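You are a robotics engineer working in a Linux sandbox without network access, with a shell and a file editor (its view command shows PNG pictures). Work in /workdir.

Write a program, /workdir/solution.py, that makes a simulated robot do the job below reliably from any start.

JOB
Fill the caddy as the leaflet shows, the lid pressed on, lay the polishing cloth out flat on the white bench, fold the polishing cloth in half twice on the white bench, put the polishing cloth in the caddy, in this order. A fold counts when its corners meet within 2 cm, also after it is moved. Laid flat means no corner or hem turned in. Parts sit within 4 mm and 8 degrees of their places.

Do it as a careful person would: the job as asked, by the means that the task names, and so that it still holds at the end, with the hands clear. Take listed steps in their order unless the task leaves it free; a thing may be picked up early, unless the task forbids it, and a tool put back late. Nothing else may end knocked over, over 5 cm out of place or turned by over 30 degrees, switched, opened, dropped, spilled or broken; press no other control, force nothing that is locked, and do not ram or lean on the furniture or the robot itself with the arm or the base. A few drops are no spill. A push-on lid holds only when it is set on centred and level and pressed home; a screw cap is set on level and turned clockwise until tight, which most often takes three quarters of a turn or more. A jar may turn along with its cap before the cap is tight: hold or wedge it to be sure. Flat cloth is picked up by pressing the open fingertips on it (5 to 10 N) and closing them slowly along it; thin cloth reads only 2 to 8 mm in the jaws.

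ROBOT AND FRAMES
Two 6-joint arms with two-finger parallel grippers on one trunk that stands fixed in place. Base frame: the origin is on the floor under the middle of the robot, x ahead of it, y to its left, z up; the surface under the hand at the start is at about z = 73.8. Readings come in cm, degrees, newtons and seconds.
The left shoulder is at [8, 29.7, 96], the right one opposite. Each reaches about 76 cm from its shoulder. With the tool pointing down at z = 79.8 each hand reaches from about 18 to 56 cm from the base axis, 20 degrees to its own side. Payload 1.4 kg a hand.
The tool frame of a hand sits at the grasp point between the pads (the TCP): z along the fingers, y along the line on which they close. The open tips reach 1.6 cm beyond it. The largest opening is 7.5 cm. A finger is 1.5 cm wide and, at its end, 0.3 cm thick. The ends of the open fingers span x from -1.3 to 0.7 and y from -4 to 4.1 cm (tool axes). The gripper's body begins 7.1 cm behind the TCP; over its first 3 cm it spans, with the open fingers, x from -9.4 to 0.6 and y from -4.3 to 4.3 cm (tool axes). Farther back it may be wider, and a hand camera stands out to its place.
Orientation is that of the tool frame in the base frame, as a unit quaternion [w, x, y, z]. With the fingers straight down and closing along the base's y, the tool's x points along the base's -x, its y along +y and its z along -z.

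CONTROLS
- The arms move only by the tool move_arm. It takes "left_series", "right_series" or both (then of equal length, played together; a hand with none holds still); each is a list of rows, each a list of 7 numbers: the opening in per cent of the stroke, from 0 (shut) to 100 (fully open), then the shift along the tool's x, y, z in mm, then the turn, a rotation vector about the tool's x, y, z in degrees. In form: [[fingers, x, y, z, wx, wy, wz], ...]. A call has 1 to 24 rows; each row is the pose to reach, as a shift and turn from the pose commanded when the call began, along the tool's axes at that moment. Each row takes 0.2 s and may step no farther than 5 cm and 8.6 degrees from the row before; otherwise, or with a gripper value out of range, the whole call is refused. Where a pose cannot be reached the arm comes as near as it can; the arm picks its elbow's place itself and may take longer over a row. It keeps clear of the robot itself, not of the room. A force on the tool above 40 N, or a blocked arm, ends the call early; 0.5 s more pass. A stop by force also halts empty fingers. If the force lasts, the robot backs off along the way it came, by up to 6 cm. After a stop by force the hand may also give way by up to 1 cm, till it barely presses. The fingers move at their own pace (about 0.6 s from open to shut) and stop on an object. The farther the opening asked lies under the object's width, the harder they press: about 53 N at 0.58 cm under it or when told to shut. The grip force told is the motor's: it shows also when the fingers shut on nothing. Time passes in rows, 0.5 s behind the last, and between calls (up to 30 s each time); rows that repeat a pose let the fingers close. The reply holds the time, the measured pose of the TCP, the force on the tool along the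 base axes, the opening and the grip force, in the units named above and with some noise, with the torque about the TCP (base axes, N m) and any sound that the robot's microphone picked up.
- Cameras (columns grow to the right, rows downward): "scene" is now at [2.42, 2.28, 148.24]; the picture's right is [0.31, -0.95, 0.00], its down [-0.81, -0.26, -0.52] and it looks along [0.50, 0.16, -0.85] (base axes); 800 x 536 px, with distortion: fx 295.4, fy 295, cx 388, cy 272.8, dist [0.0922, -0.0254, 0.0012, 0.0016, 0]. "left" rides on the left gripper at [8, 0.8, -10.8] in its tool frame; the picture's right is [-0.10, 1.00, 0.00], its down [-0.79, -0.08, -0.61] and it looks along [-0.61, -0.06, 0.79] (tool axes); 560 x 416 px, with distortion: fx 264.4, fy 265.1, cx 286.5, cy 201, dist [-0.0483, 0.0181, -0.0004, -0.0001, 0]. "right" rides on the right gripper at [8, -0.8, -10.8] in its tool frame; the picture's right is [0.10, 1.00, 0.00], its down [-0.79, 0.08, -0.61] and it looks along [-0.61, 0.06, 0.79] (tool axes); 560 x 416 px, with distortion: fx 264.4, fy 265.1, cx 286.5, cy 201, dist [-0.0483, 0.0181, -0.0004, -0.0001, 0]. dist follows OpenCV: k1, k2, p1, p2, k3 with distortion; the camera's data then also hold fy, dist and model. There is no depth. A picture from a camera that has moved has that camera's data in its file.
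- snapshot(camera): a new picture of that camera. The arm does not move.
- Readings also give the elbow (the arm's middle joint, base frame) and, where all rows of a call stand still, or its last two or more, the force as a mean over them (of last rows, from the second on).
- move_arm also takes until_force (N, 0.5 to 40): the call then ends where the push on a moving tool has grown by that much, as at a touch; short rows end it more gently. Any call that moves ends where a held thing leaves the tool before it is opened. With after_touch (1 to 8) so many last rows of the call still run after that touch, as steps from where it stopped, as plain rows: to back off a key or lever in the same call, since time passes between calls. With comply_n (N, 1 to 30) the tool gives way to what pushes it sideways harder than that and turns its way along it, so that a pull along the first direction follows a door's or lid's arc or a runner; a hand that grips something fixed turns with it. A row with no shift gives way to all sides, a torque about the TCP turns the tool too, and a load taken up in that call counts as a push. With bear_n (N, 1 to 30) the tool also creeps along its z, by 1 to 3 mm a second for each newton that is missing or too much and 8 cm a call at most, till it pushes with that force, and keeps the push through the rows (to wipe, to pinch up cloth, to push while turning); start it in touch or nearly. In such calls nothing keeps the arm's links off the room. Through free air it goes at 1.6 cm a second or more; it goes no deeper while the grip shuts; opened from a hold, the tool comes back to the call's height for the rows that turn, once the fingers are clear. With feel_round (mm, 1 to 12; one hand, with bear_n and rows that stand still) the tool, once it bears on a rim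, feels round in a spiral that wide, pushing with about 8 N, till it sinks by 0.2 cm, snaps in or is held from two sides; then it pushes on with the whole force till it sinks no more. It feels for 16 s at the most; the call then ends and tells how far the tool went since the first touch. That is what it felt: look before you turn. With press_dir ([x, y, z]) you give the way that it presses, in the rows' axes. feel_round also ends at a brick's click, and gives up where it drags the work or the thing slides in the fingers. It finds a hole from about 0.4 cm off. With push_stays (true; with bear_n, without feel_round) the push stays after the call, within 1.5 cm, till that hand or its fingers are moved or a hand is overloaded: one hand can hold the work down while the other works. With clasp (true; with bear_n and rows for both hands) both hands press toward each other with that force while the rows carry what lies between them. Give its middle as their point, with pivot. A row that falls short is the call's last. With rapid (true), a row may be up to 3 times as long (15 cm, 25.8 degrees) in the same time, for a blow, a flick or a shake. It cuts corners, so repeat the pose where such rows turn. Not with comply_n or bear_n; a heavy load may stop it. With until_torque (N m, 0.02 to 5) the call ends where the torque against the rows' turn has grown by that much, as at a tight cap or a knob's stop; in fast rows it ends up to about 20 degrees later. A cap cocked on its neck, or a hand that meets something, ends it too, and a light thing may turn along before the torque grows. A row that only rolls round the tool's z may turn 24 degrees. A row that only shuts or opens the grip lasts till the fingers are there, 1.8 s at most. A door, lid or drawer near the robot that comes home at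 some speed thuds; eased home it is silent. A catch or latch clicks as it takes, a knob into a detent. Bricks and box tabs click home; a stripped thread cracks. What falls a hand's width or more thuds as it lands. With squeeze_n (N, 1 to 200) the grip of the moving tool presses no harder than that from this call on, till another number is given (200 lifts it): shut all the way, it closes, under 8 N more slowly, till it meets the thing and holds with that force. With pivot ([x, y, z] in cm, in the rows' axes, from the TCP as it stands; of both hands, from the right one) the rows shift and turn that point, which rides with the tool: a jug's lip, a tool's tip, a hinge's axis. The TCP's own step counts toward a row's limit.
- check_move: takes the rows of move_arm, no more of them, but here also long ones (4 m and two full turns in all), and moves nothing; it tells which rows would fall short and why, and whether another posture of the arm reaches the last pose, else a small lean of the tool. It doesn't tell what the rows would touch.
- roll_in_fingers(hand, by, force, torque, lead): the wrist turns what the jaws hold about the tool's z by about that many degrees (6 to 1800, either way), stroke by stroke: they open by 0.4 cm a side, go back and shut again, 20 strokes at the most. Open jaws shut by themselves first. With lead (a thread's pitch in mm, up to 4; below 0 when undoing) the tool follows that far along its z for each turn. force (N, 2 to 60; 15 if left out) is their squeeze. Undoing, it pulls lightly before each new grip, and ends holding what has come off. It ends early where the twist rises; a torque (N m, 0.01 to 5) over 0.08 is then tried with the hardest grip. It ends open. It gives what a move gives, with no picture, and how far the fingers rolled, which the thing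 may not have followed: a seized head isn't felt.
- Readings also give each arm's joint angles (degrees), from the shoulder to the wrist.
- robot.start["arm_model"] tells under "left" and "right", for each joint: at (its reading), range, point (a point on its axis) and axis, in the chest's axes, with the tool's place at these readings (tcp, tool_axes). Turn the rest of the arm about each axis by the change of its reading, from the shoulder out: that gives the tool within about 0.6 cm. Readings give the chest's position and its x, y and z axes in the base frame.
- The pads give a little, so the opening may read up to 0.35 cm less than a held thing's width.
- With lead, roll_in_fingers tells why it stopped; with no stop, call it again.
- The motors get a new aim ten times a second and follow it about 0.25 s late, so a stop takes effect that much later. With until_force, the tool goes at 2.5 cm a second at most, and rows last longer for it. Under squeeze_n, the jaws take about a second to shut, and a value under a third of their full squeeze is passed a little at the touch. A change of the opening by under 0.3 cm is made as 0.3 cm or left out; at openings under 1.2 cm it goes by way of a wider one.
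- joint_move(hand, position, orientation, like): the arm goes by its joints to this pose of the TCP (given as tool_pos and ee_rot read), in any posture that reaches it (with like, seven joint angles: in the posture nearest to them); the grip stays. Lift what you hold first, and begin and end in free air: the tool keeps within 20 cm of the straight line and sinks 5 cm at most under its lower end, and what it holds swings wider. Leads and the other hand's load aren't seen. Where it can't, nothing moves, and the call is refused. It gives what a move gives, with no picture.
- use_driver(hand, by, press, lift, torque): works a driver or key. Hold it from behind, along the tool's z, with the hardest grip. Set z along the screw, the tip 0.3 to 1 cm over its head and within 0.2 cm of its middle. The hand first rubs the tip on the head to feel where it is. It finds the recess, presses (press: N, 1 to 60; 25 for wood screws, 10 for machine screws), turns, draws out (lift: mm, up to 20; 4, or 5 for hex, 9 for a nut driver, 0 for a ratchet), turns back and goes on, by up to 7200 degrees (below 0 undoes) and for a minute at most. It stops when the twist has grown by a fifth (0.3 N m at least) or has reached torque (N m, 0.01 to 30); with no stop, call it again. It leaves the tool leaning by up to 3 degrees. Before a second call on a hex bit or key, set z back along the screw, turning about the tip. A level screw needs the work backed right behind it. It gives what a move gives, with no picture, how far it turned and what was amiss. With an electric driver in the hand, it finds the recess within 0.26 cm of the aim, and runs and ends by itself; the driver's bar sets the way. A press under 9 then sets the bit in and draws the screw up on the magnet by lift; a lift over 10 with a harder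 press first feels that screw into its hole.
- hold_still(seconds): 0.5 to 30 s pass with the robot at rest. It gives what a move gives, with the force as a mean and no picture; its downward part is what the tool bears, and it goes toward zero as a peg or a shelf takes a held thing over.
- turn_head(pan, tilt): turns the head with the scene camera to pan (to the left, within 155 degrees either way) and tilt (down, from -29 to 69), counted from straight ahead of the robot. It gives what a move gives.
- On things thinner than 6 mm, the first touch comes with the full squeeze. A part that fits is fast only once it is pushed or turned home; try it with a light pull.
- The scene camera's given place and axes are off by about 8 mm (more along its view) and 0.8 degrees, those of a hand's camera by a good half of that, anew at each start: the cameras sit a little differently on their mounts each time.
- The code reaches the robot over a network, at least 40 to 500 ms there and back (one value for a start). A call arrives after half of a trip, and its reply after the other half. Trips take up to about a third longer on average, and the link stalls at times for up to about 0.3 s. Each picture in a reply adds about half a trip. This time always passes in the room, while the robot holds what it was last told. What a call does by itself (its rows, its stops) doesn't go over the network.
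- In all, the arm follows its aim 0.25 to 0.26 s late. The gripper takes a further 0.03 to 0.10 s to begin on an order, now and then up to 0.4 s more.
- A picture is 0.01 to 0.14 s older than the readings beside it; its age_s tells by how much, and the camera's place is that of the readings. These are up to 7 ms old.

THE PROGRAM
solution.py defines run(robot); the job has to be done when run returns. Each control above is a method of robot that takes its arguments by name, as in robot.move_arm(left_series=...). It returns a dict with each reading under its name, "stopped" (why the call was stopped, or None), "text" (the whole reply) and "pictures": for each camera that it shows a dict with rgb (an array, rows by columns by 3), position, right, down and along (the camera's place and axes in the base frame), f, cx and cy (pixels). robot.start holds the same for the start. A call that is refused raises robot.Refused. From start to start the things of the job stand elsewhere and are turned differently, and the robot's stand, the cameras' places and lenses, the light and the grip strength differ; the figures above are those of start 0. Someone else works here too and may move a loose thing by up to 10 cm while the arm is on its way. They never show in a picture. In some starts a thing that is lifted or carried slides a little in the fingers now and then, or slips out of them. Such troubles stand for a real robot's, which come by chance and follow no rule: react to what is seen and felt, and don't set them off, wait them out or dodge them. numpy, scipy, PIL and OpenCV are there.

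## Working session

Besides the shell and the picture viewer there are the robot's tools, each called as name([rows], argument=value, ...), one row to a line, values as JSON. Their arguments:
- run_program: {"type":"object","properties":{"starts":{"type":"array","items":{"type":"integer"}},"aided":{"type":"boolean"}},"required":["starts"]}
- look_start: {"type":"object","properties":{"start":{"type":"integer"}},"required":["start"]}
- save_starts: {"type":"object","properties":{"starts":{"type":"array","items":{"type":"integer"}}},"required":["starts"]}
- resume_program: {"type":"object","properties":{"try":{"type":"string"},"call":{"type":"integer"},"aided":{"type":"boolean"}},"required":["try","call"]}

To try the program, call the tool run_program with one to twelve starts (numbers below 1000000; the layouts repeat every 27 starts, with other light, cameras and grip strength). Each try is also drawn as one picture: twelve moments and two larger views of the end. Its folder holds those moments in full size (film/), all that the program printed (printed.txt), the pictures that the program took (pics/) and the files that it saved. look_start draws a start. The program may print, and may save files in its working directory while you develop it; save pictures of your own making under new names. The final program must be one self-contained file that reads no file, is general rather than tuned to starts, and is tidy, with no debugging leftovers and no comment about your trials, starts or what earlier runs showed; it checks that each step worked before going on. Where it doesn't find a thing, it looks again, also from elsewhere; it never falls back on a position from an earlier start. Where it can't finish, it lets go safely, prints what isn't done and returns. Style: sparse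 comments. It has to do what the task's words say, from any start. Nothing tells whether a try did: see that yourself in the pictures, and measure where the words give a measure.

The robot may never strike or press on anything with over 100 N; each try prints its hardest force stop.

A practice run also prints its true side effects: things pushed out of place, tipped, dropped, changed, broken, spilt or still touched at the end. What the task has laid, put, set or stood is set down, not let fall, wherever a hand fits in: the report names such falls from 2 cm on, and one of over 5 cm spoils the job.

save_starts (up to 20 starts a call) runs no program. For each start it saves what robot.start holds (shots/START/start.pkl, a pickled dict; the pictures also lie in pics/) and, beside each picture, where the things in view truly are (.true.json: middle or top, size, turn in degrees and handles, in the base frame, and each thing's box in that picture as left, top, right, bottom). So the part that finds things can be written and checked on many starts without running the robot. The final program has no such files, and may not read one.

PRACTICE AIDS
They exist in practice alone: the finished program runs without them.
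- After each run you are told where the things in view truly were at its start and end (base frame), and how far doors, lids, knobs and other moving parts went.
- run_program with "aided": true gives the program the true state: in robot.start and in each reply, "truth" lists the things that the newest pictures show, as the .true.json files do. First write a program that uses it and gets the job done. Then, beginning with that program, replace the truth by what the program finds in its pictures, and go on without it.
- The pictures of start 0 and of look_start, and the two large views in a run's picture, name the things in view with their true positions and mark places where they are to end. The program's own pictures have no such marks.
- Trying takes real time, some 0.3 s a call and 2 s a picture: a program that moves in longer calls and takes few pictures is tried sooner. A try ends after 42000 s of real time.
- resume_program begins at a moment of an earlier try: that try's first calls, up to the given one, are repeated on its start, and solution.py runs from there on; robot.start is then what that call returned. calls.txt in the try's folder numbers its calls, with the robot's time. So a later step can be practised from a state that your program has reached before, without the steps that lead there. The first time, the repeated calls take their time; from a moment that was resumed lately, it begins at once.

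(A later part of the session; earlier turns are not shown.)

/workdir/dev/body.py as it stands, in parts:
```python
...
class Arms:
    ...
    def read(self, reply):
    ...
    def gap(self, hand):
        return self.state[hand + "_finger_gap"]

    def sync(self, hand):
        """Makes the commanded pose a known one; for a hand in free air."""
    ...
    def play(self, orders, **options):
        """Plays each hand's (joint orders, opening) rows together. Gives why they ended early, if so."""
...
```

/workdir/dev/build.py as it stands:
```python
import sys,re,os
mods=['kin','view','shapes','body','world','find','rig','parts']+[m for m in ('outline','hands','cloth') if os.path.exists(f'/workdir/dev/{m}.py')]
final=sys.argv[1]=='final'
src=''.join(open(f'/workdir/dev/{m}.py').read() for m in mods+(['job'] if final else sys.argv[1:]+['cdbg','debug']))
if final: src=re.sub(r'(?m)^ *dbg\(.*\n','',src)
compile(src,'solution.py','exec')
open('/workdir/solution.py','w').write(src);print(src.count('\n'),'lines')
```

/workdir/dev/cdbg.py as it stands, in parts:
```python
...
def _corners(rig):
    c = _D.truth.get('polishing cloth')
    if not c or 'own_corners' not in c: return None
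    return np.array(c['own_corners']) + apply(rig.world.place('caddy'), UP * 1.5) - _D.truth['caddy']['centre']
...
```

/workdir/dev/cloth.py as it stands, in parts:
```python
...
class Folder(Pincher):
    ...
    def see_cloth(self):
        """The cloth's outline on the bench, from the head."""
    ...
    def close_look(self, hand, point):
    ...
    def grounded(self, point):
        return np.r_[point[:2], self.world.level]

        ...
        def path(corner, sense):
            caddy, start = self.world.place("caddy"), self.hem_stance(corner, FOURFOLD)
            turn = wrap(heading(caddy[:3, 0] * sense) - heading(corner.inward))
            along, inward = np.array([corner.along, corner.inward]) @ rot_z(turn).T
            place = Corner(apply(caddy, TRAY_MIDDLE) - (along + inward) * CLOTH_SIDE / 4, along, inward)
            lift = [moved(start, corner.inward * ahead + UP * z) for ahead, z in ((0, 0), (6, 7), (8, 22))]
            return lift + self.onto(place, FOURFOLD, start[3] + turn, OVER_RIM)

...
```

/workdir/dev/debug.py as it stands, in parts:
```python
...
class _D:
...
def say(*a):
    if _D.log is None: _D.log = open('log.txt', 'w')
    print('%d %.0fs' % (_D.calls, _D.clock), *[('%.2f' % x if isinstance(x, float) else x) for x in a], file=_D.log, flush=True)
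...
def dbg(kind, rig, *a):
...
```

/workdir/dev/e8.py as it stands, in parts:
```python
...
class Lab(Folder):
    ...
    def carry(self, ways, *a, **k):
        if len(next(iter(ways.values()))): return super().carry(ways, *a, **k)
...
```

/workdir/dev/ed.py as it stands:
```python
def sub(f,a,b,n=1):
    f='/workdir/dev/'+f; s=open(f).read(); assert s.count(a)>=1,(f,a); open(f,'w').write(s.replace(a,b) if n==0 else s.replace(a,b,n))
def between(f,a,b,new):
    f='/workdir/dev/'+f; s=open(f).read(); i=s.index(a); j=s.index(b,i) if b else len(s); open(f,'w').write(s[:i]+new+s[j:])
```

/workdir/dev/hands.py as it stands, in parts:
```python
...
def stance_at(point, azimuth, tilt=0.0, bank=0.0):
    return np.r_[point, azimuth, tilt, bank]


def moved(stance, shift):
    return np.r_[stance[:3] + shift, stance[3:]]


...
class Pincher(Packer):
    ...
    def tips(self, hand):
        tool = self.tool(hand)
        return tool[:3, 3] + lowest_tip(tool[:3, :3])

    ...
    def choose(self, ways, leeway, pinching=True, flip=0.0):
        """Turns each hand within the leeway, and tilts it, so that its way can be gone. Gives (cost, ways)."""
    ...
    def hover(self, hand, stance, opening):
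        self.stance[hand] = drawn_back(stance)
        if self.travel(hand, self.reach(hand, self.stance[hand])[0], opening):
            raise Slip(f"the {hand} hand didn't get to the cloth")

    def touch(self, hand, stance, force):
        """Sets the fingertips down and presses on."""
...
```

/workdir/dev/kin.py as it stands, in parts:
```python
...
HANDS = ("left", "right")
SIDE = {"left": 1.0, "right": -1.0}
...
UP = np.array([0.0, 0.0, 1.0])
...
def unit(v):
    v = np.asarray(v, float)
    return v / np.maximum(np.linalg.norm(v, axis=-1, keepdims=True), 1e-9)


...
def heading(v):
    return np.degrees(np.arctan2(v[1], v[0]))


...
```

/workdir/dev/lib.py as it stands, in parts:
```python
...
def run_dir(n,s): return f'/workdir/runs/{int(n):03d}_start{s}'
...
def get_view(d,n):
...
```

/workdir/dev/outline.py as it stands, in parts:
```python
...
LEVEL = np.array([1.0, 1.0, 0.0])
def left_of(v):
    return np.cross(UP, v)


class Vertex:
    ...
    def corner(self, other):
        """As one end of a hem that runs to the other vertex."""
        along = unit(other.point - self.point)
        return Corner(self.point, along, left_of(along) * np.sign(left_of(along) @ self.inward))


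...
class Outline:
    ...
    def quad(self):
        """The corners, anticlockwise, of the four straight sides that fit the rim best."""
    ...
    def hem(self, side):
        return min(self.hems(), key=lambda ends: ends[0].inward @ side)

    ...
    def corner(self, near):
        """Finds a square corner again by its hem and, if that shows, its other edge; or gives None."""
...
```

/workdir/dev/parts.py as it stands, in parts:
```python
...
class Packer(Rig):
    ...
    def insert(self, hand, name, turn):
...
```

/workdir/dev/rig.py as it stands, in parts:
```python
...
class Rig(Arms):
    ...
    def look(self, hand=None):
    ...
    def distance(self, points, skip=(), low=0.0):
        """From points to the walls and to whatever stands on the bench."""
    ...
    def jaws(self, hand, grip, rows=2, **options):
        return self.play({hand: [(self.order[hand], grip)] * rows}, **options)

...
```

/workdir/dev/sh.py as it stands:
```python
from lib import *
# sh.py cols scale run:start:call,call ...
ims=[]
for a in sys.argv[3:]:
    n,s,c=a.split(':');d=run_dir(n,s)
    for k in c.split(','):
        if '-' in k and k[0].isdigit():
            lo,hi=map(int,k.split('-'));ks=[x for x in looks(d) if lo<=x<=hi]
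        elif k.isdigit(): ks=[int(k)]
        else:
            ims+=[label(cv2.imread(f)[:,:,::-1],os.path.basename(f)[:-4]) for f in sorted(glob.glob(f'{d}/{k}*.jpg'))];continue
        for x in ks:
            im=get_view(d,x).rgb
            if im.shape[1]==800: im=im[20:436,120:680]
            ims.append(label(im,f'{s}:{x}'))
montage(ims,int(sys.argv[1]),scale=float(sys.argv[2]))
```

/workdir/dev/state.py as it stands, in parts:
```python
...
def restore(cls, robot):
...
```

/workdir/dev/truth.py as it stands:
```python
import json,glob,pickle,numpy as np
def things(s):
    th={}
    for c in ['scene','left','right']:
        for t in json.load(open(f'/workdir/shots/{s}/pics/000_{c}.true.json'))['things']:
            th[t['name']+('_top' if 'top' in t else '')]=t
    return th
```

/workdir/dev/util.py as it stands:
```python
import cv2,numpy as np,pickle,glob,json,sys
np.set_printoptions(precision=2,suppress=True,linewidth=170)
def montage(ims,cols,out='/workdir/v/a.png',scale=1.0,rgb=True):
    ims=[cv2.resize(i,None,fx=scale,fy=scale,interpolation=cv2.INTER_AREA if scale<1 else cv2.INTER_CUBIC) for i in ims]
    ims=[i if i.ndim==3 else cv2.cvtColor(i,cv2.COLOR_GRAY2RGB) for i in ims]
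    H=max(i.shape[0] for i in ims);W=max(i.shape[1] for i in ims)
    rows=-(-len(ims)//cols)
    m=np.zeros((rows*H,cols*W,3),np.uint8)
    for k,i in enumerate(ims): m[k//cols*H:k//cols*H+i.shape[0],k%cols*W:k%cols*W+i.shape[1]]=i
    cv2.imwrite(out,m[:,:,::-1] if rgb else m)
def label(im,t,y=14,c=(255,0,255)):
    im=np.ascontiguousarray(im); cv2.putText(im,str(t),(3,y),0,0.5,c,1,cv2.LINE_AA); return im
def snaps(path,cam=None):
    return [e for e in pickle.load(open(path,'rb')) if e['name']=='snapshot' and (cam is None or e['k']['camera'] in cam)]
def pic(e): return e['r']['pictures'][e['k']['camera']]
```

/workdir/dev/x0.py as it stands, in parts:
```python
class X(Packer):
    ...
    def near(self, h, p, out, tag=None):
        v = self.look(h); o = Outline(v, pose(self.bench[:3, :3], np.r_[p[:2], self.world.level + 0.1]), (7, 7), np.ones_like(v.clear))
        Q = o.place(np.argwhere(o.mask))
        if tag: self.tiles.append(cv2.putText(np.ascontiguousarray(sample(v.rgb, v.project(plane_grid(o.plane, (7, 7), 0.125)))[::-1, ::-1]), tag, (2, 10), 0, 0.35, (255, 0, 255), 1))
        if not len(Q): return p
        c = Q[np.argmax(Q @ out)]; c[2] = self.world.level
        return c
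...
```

```bash
cd /workdir && ls runs | sed 's/_start/:/' | sed -n '/^03[4-9]/p;/^04[0-5]/p' | tr '\n' ' '; for d in runs/03[6-9]_* runs/040* runs/042*; do echo $d; grep -h 'FOLD\|folded\|MEET\|pairs' $d/log.txt | tr -s ' ' | cut -c1-110 | head -8; done
```

```text
034:7 035:7 036:7 037:7 038:7 039:7 040:7 041:7 042:7 043:7 044:0 044:10 044:11 044:4 044:8 044:9 045:7 runs/036_start7
13 650s DOWN l z 4.0 0.21 0[-3.2 -1.2 3.7] 3[-2.4 -0.9 4.1] MEET pairs [0.88 1. ] all 28.2
30 676s DOWN l z 3.8 0.21 1[-3.6 -1. 3.6] 2[-3.1 -0.8 3.8] MEET pairs [0.52 0.64] all 28.0
runs/037_start7
33 620s DOWN l z 0.7 0.13 0[-1.2 -0.6 0.1] 3[-1.3 -3.6 2.5] MEET pairs [3.83 1.45] all 29.0
34 620s DOWN r z 1.3 0.16 1[-1.2 -1.6 1. ] 2[-1.1 -0.2 0.7] MEET pairs [3.83 1.45] all 29.0
38 624s DOWN l z 11.8 1.43 0[-0.7 1.7 0.1] 3[-1.3 -1.9 0.7] MEET pairs [3.78 1.03] all 29.2
39 624s DOWN r z 10.7 1.35 1[-0.2 0.8 1.1] 2[0.1 1.7 0.6] MEET pairs [3.78 1.03] all 29.2
42 633s CLOTH 1 area 0.48 flaw 1.04 [13.4 30. ] 0.50 1.50 open 0.47 MEET pairs [3.78 1.03] all 29.2
runs/038_start7
runs/039_start7
85 720s DOWN l z 0.7 0.18 0[-1.5 -1.7 0.8] 3[-1.7 -0.4 1.7] MEET [1.6 1. ] all 29.3
86 720s DOWN r z 1.2 0.18 1[-1.6 -0.2 1. ] 2[-0.6 -0.2 0.9] MEET [1.6 1. ] all 29.3
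90 725s DOWN l z 12.0 1.38 0[-1.3 -3.1 0.8] 3[ 0.1 -0.8 11.3] MEET [10.8 1.9] all 28.9
91 725s DOWN r z 9.9 1.38 1[3.8 1.3 0.9] 2[ 4.5 -0.5 0.7] MEET [10.8 1.9] all 28.9
96 735s CLOTH 1 area 0.50 flaw 2.39 [-0.8 0.2 1.4 -0.6] 3.30 2.70 open 0.48 [0.7 1. 0.4 0.5] MEET [10.2 14.3] 
runs/040_start7
30 698s DOWN l z 0.6 0.18 0[-1.1 -1.1 0.6] 3[-0.9 -0.7 1.9] MEET [1.4 1.4] all 29.2
31 698s DOWN r z 1.3 0.18 1[-1.1 -1.8 0.9] 2[-1.6 -0.5 1. ] MEET [1.4 1.4] all 29.2
35 703s DOWN l z 11.0 1.38 0[0.3 1.3 0.7] 3[0.7 1. 0.7] MEET [0.5 1.3] all 29.6
36 703s DOWN r z 10.5 1.38 1[-0.8 0.8 1. ] 2[-1.3 1.8 0.4] MEET [0.5 1.3] all 29.6
runs/042_start7
```

```bash
cd /workdir && cat > dev/e7.py <<'E'


def rel(rig, way, tag, pics=False):
    for h in HANDS if pics else HANDS[:1]:
        v = rig.look(h)
        if pics: cv2.imwrite('p%03d.jpg' % _D.calls, v.rgb[:, :, ::-1])
    P = _corners(rig); A = np.array([left_of(way), way, UP])
    say('REL', tag, *[np.round(A @ (P[t] - P[l]), 1) for t, l in _D.pairs], 'z', np.round(P[:, 2] - rig.world.level, 1))
def run(robot):
    rig = restore(Folder, robot)
    o = rig.see_cloth(); st = {}; across = unit(o.hem([0, 1, 0])[0].point - o.hem([0, -1, 0])[1].point); way = -left_of(across) * WAY
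    P = _corners(rig); m = P.mean(0); _D.pairs = [[np.argmax((P - m) @ (across * s + way * w)) for w in (-1, 1)] for s in (1, -1)]
    for hand in HANDS:
        a, b = o.hem(across * SIDE[hand])
        st[hand] = [stance_at(rig.grounded((a.point + b.point) / 2 + a.inward * INSET), heading(a.inward))] * 2
    st = {h: w[0] for h, w in rig.choose(st, 12, flip=0.5)[1].items()}; say(st)
    for hand in HANDS:
        a, b = o.hem(across * SIDE[hand])
        rig.hover(hand, moved(st[hand], UP * 8 - a.inward * 3), OPEN); near = rig.close_look(hand, st[hand][:3]); fa, fb = near.corner(a), near.corner(b)
        dbg('corner', rig, near, a, fa); dbg('corner', rig, near, b, fb)
        st[hand] = moved(st[hand], (fa.point + fb.point - a.point - b.point) * LEVEL / 2)
    for hand in HANDS: rig.touch(hand, st[hand], 7)
    rig.play({hand: [(rig.order[hand], gap) for gap in np.linspace(OPEN, HALF, 10)[1:]] for hand in HANDS}, squeeze_n=12); rel(rig, way, 'half %.1f %.1f' % tuple(map(rig.gap, HANDS)), True)
    rig.carry({h: [moved(st[h], UP * 0.5)] for h in HANDS}, 1.0); rig.play({h: [(rig.order[h], 0.0)] * 2 for h in HANDS}, squeeze_n=7)
    def both(*course, **k): rig.carry({h: [moved(st[h], way * x + UP * z) for x, z in course] for h in HANDS}, **k)
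    both((0, 3)); [rig.sync(h) for h in HANDS]; say('gaps', *map(rig.gap, HANDS))
    for course, step in TRAILS:
        both((0, 18), course[0]); rig.read(robot.hold_still(seconds=1.5)); rel(rig, way, 'hang')
        both(*course[1:], step=step); rel(rig, way, 'down')
    rig.play({h: [(rig.order[h], 3.0)] * 2 for h in HANDS}); both((course[-1][0] + 2, 4), (-4, 10)); rel(rig, way, 'free', True)
WAY, INSET, OPEN, HALF = 1, 2.0, 7.0, 2.0
TRAILS = [(((-10, 18), (0, 12), (10, 2)), 2), (((-10, 18), (0, 12), (10, 2)), 4), (((-6, 18), (10, 2)), 2), (((-10, 17), (2, 13), (5, 8), (10, 2)), 3)] * 2
E
python dev/build.py state e7
```

```text
2666 lines
```

resume_program(try="056_start42", call=336, aided=true)

```text
start 42: the program ran to its end; ended at 691 s after 64 calls; force stops 0; side effects: none; picture: runs/058_start42/film.png
truly, at the start (base frame, cm): caddy middle [42.0, -32.1, 75.8], turned -91.0 degrees; beeswax tin middle [47.7, 8.4, 76.5], turned -109.0 degrees; round wax brush middle [41.1, -14.2, 79.8], turned 171.0 degrees; small oil flask middle [57.3, 1.2, 78.4], turned -19.0 degrees; cork block middle [32.7, -3.9, 76.7], turned -162.0 degrees; tin lid middle [52.4, -6.5, 74.8], turned 87.0 degrees; polishing cloth middle [43.3, 31.1, 76.5], its own corners [[43.6, 26.4, 74.4], [51.1, 28.6, 75.3], [40.0, 34.3, 78.7], [31.0, 33.4, 74.4]], 20% lying open; white bench top [58.6, -1.3, 74.3], turned -89.0 degrees; caddy top [38.0, -32.0, 74.9], turned -91.0 degrees; brush stand middle [51.9, -14.5, 75.5], turned -89.0 degrees
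truly, at the end (base frame, cm): caddy middle [42.0, -32.1, 75.8], turned -91.0 degrees; beeswax tin middle [53.0, -25.2, 77.1], turned -140.0 degrees; tin lid middle [53.0, -25.2, 79.0], turned 48.0 degrees; polishing cloth middle [50.5, 7.1, 74.7], its own corners [[51.0, 22.1, 74.5], [46.4, -6.9, 74.4], [45.1, -7.2, 74.4], [50.2, 22.1, 74.4]], 41% lying open; white bench top [58.6, -1.3, 74.3], turned -89.0 degrees; brush stand middle [51.9, -14.5, 75.5], turned -89.0 degrees; leaflet middle [78.7, 4.7, 87.5], turned -87.0 degrees
 real 359s
```

```bash
cd /workdir && grep 'REL\|gaps\|corner\|!\|Err\|line' runs/058_start42/log.txt | tr -s ' ' | cut -c1-120; cd dev; python sh.py 4 0.6 58:42:p
```

```text
5 576s corner [0. 0.3] seen-true [-0. -0.1 -0. ]
5 576s corner [-0.2 0.1] seen-true [-0.1 -0.2 -0. ]
7 579s corner [-0.5 0.3] seen-true [-0.6 0.4 -0. ]
7 579s corner [0.2 0.3] seen-true [ 0. 0.1 -0. ]
17 609s REL half 1.9 1.9 [ -0.3 -24.5 0. ] [ -0.6 -24.1 0. ] z [0.1 0.1 0.1 0.1]
20 614s gaps 0.27 0.24
23 620s REL hang [-0.3 -0.1 0.8] [-0.5 -0.1 0.2] z [5.2 6.2 6.4 6. ]
25 623s REL down [-0.3 0.1 0.1] [-0.3 -0.4 0.1] z [0.1 0.2 0.3 0.2]
28 629s REL hang [-0.2 -0.3 0.8] [-0.3 -0.2 0.3] z [5.3 6.1 6.4 6.1]
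30 632s REL down [-0.1 -3. 0. ] [-0.6 -0. 0.1] z [0.1 0.1 0.2 0.1]
33 638s REL hang [-0.2 -0.8 0.7] [-0.3 -0.2 0.2] z [5.6 6.2 6.4 6.3]
35 641s REL down [-0.3 -0.2 0.1] [-0.4 -0. 0.1] z [0.1 0.1 0.2 0.2]
38 647s REL hang [-0.3 -0.6 0.7] [-0.3 -0.3 0.3] z [4.5 5. 5.3 5.2]
40 650s REL down [-0.3 -0.8 -0.1] [-0.7 -0.9 0. ] z [0.2 0.1 0.1 0.1]
43 656s REL hang [-0.3 -0.6 0.7] [-0.3 -0.3 0.1] z [5.6 6.4 6.5 6.3]
45 660s REL down [-0.3 -0.1 0.1] [-0.4 -0.1 0.1] z [0.1 0.2 0.3 0.2]
48 666s REL hang [-0.3 -0.6 0.7] [-0.3 -0.2 0.1] z [5.5 6.4 6.5 6.2]
50 668s REL down [-0.4 -0.1 0.1] [-0.3 -3. 0. ] z [0.1 0.1 0.1 0.2]
53 674s REL hang [-0.3 -0.6 0.6] [-0.4 -1.1 -0.3] z [5.6 6.7 6.4 6.2]
55 677s REL down [-0.3 -0.2 0.1] [-0.4 -2.8 0. ] z [0.1 0.1 0.1 0.2]
58 684s REL hang [-0.3 -0.6 0.6] [-0.4 -0.5 -0.3] z [4.6 5.8 5.5 5.2]
60 686s REL down [-0.1 -0.8 -0.1] [-0.5 -1.1 0. ] z [0.2 0.1 0.1 0.1]
64 691s REL free [-0.1 -0.8 -0.1] [-0.5 -1.2 0. ] z [0.2 0.1 0.1 0.1]
```

View /workdir/v/a.png

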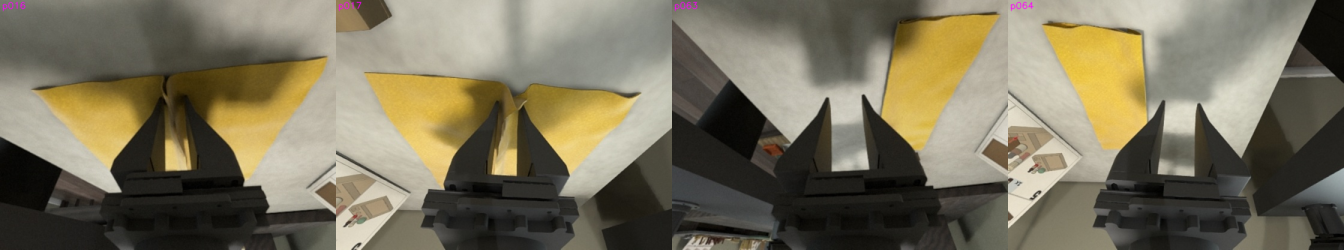

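```bash
cd /workdir && python - <<'E'
import sys; sys.path.insert(0,'dev')
from ed import *
between('e7.py',"WAY, INSET",None,'''    o = rig.see_cloth(); dbg('cloth', rig, o, [-way])
    a, b = o.hem(-way); hand = 'right'; way = -across
    s = stance_at(rig.grounded(o.quad().mean(0) + a.inward * OFF), heading(a.inward))
    s = rig.choose({hand: [s, moved(s, UP * 15 - way * 10), moved(s, way * 10 + UP * 2)]}, 10, flip=0.5)[1][hand][0]; say(s)
    rig.hover(hand, moved(s, UP * 8 - a.inward * 5), OPEN); near = rig.close_look(hand, s[:3]); fa, fb = near.corner(a), near.corner(b)
    dbg('corner', rig, near, a, fa); dbg('corner', rig, near, b, fb)
    s = moved(s, (fa.point + fb.point - a.point - b.point) * LEVEL / 2)
    def tell(tag, pic=False):
        v = rig.look(hand); P = _corners(rig); A = np.array([left_of(way), way, UP]); low = P[np.argmin(P[:, 2])]
        if pic: cv2.imwrite('p%03d.jpg' % _D.calls, v.rgb[:, :, ::-1])
        say('TWO', tag, rig.gap(hand), *[np.round(A @ (p - rig.grounded(P.mean(0))), 1) for p in P], 'xy %.1f' % spatial.distance.pdist(P[:, :2]).max(), 'len %.1f' % ((rig.tips(hand) - P.mean(0)) @ way))
    rig.touch(hand, s, 8)
    rig.play({hand: [(rig.order[hand], gap) for gap in np.linspace(OPEN, HALF, 10)[1:]]}, squeeze_n=12); tell('half', True)
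    rig.carry({hand: [moved(s, UP * 0.5)]}, 1.0); rig.jaws(hand, 0.0, squeeze_n=7)
    def one(*course, **k): rig.carry({hand: [moved(s, way * x + UP * z) for x, z in course]}, **k)
    one((0, 3)); rig.sync(hand)
    for n, (course, step) in enumerate(TRAILS2):
        one((0, 17), course[0]); rig.read(robot.hold_still(seconds=1.5)); tell('hang', not n)
        one(*course[1:], step=step); tell('down', not n)
    rig.jaws(hand, 3.5); one((course[-1][0] + 2, 4), (0, 10)); tell('free', True)
    o = rig.see_cloth(); dbg('cloth', rig, o, [-way, left_of(way)])
WAY, INSET, OPEN, HALF, OFF = 1, 2.0, 7.0, 2.0, 0
TRAILS = [(((-14, 15), (-4, 10), (4, 2)), 1.5)]
TRAILS2 = [(((-10, 15), (0, 10), (8, 2)), 1.5), (((-10, 15), (4, 10), (12, 2)), 1.0), (((-6, 16), (8, 2)), 1.5)] * 2
''')
E
python dev/build.py state e7
```

```text
2688 lines
```

resume_program(try="056_start42", call=336, aided=true)

```text
start 42: the program ran to its end; ended at 729 s after 81 calls; force stops 0; side effects: none; picture: runs/059_start42/film.png
truly, at the start (base frame, cm): caddy middle [42.0, -32.1, 75.8], turned -91.0 degrees; beeswax tin middle [47.7, 8.4, 76.5], turned -109.0 degrees; round wax brush middle [41.1, -14.2, 79.8], turned 171.0 degrees; small oil flask middle [57.3, 1.2, 78.4], turned -19.0 degrees; cork block middle [32.7, -3.9, 76.7], turned -162.0 degrees; tin lid middle [52.4, -6.5, 74.8], turned 87.0 degrees; polishing cloth middle [43.3, 31.1, 76.5], its own corners [[43.6, 26.4, 74.4], [51.1, 28.6, 75.3], [40.0, 34.3, 78.7], [31.0, 33.4, 74.4]], 20% lying open; white bench top [58.6, -1.3, 74.3], turned -89.0 degrees; caddy top [38.0, -32.0, 74.9], turned -91.0 degrees; brush stand middle [51.9, -14.5, 75.5], turned -89.0 degrees
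truly, at the end (base frame, cm): caddy middle [42.0, -32.1, 75.8], turned -91.0 degrees; beeswax tin middle [53.0, -25.2, 77.1], turned -140.0 degrees; round wax brush middle [52.7, -30.4, 80.4], turned 150.0 degrees; small oil flask middle [52.8, -35.0, 79.0], turned 10.0 degrees; cork block middle [52.6, -40.2, 77.3], turned 89.0 degrees; tin lid middle [53.0, -25.2, 79.0], turned 48.0 degrees; polishing cloth middle [43.3, 5.7, 75.3], its own corners [[38.0, 13.2, 75.6], [42.8, 10.6, 74.5], [42.5, 8.4, 74.5], [38.2, 12.0, 74.4]], 25% lying open; white bench top [58.6, -1.3, 74.3], turned -89.0 degrees; caddy top [38.0, -32.0, 74.9], turned -91.0 degrees
F53 G25 real 481s
```

```bash
cd /workdir && grep 'REL\|TWO\|CLOTH\|gaps\|corner\|!\|Err\|line' runs/059_start42/log.txt | tr -s ' ' | cut -c1-140 | tail -24; cd dev; python sh.py 4 0.6 59:42:p
```

```text
17 605s REL half 1.8 1.9 [ -0.1 -24.5 0. ] [ -0.5 -24.1 0. ] z [0.1 0.1 0.1 0.1]
20 610s gaps 0.27 0.27
23 616s REL hang [-0.1 -0.2 0.6] [-0.6 -0.3 0. ] z [2.4 3.4 3.4 3. ]
25 621s REL down [-0.2 -0.9 -0.2] [-0.5 -0.5 0. ] z [0.3 0.2 0.2 0.1]
29 625s REL free [-0.1 -0.8 -0.3] [-0.4 -0.6 0. ] z [0.4 0.3 0.3 0.1]
32 634s CLOTH 1 area 0.53 flaw 0.47 [ 0.5 0.3 0.6 -0.2] 0.50 0.40 open 0.50 [0.4 0.3 0.3 0.1] MEET [0.9 0.7] all 29.7
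34 639s corner [-0.4 0.4] seen-true [-0.6 0.1 -0. ]
34 639s corner [-0.4 0.3] seen-true [-0.1 0.1 -0.2]
39 650s ! {'stopped': 'stopped in row 9 (right hand): the held thing left the tool; the commanded pose is now the measur
40 650s TWO half 1.94 [ 0.7 -12.6 0.4] [ 0.1 12.8 0.5] [-0.7 12.3 0.3] [ -0.1 -12.4 0.1] xy 25.4 len 0.1
47 661s TWO hang 0.48 [ 0.1 -1.9 1.2] [1.9 2.5 0.4] [-1.6 0.3 2.2] [-0.3 -1. 2. ] xy 4.8 len -0.3
49 665s TWO down 0.48 [-1.1 -1.6 0.5] [4.1 0.3 0.7] [-2. 2. 0.3] [-1.1 -0.7 0.1] xy 6.4 len 10.3
52 671s TWO hang 0.48 [-0.3 -1.6 0.9] [2.4 1.9 0.6] [-1.6 1. 2. ] [-0.4 -1.4 1.9] xy 4.4 len 0.6
55 678s TWO down 0.48 [-1.6 -0.8 0.1] [ 3.6 -0.2 0.1] [-0.4 1.1 0.1] [-1.7 -0.1 0.3] xy 5.2 len 11.0
58 684s TWO hang 0.48 [-1.1 -1.8 2.7] [2. 1. 1.1] [0.3 2. 3. ] [-1.2 -1.2 3.5] xy 4.2 len 0.6
60 687s TWO down 0.48 [-2.1 -1.5 0.5] [3.1 0.1 0.2] [1.3 2.3 0.1] [-2.3 -0.9 0.2] xy 5.6 len 10.3
63 693s TWO hang 0.48 [-1.6 -1.7 1.7] [1.9 1.4 1.1] [1. 2.1 2.2] [-1.3 -1.8 2.6] xy 4.8 len 0.6
65 697s TWO down 0.48 [-2.7 -1.4 1.1] [ 2.5 -0.1 0.2] [3.1 1.9 0.2] [-3. -0.4 0.1] xy 6.6 len 10.5
68 703s TWO hang 0.48 [-1.6 -2. 1.3] [2.1 1.2 0.9] [1.6 2.1 1.9] [-2. -1.3 2.2] xy 5.2 len 0.6
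71 710s TWO down 0.48 [-2.7 -1.2 1.4] [2.3 0.1 0.3] [3.1 1.4 0.2] [-2.6 -0.2 0.1] xy 6.4 len 10.6
74 716s TWO hang 0.48 [-1.7 -1.9 2.7] [1.4 1.1 1.4] [2.1 1.8 3.3] [-1.8 -1. 3.5] xy 5.3 len 0.6
76 720s TWO down 0.48 [-2.6 -1.7 1.3] [2.5 0.1 0.2] [2.5 2.4 0.1] [-2.3 -0.7 0.1] xy 6.6 len 10.2
79 724s TWO free 3.47 [-2.7 -1.8 1.3] [2.5 0.1 0.2] [2.5 2.3 0.2] [-2.3 -0.6 0.1] xy 6.6 len 2.9
81 729s CLOTH 2 area 0.25 flaw 1.07 [ 0.2 -0.8 0.2 0.6] 1.50 1.40 open 0.25 [1.3 0.2 0.2 0.1] MEET [1.7 2.2] all 6.7
```

View /workdir/v/a.png

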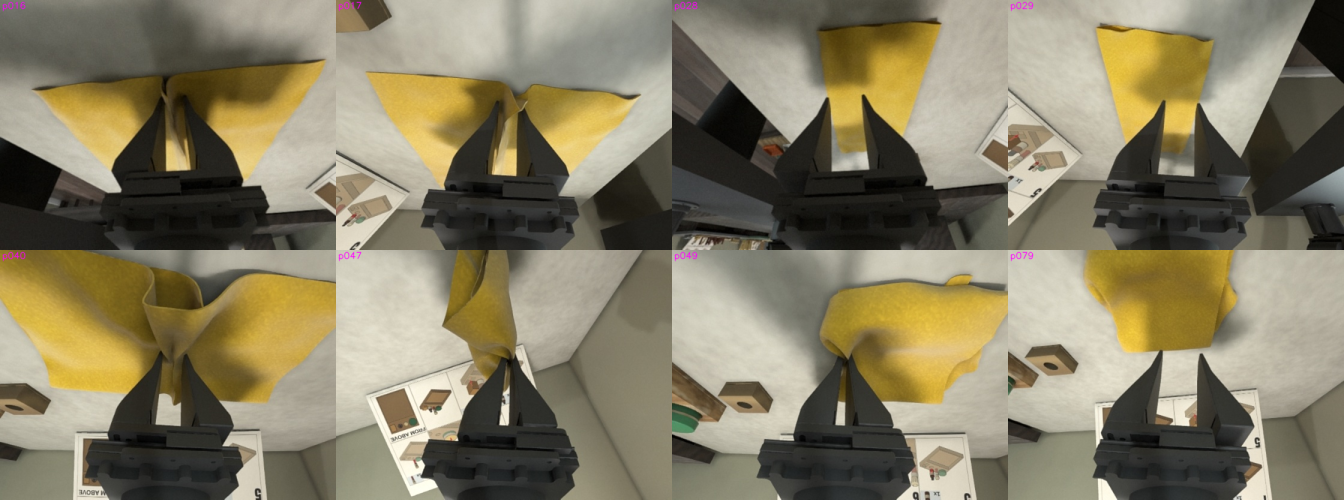

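```bash
cd /workdir/dev && python - <<'E'
from lib import *
d=run_dir(58,42)
montage([label(cv2.resize(get_view(d,k).rgb[40:240,250:560],None,fx=1.45,fy=1.45,interpolation=cv2.INTER_CUBIC),str(k)) for k in (25,30,40)],3,scale=1)
E
```

```text
(no output)
```

View /workdir/v/a.png

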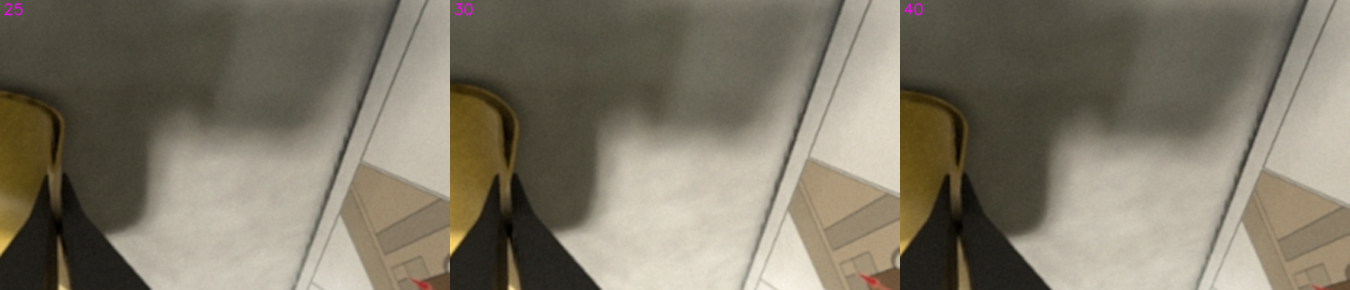

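```bash
cd /workdir/dev && python - <<'E'
from lib import *
d=run_dir(58,42)
montage([label(cv2.resize(get_view(d,k).rgb[60:260,0:310],None,fx=1.45,fy=1.45,interpolation=cv2.INTER_CUBIC),str(k)) for k in (25,30,40)],3,scale=1)
E
```

```text
(no output)
```

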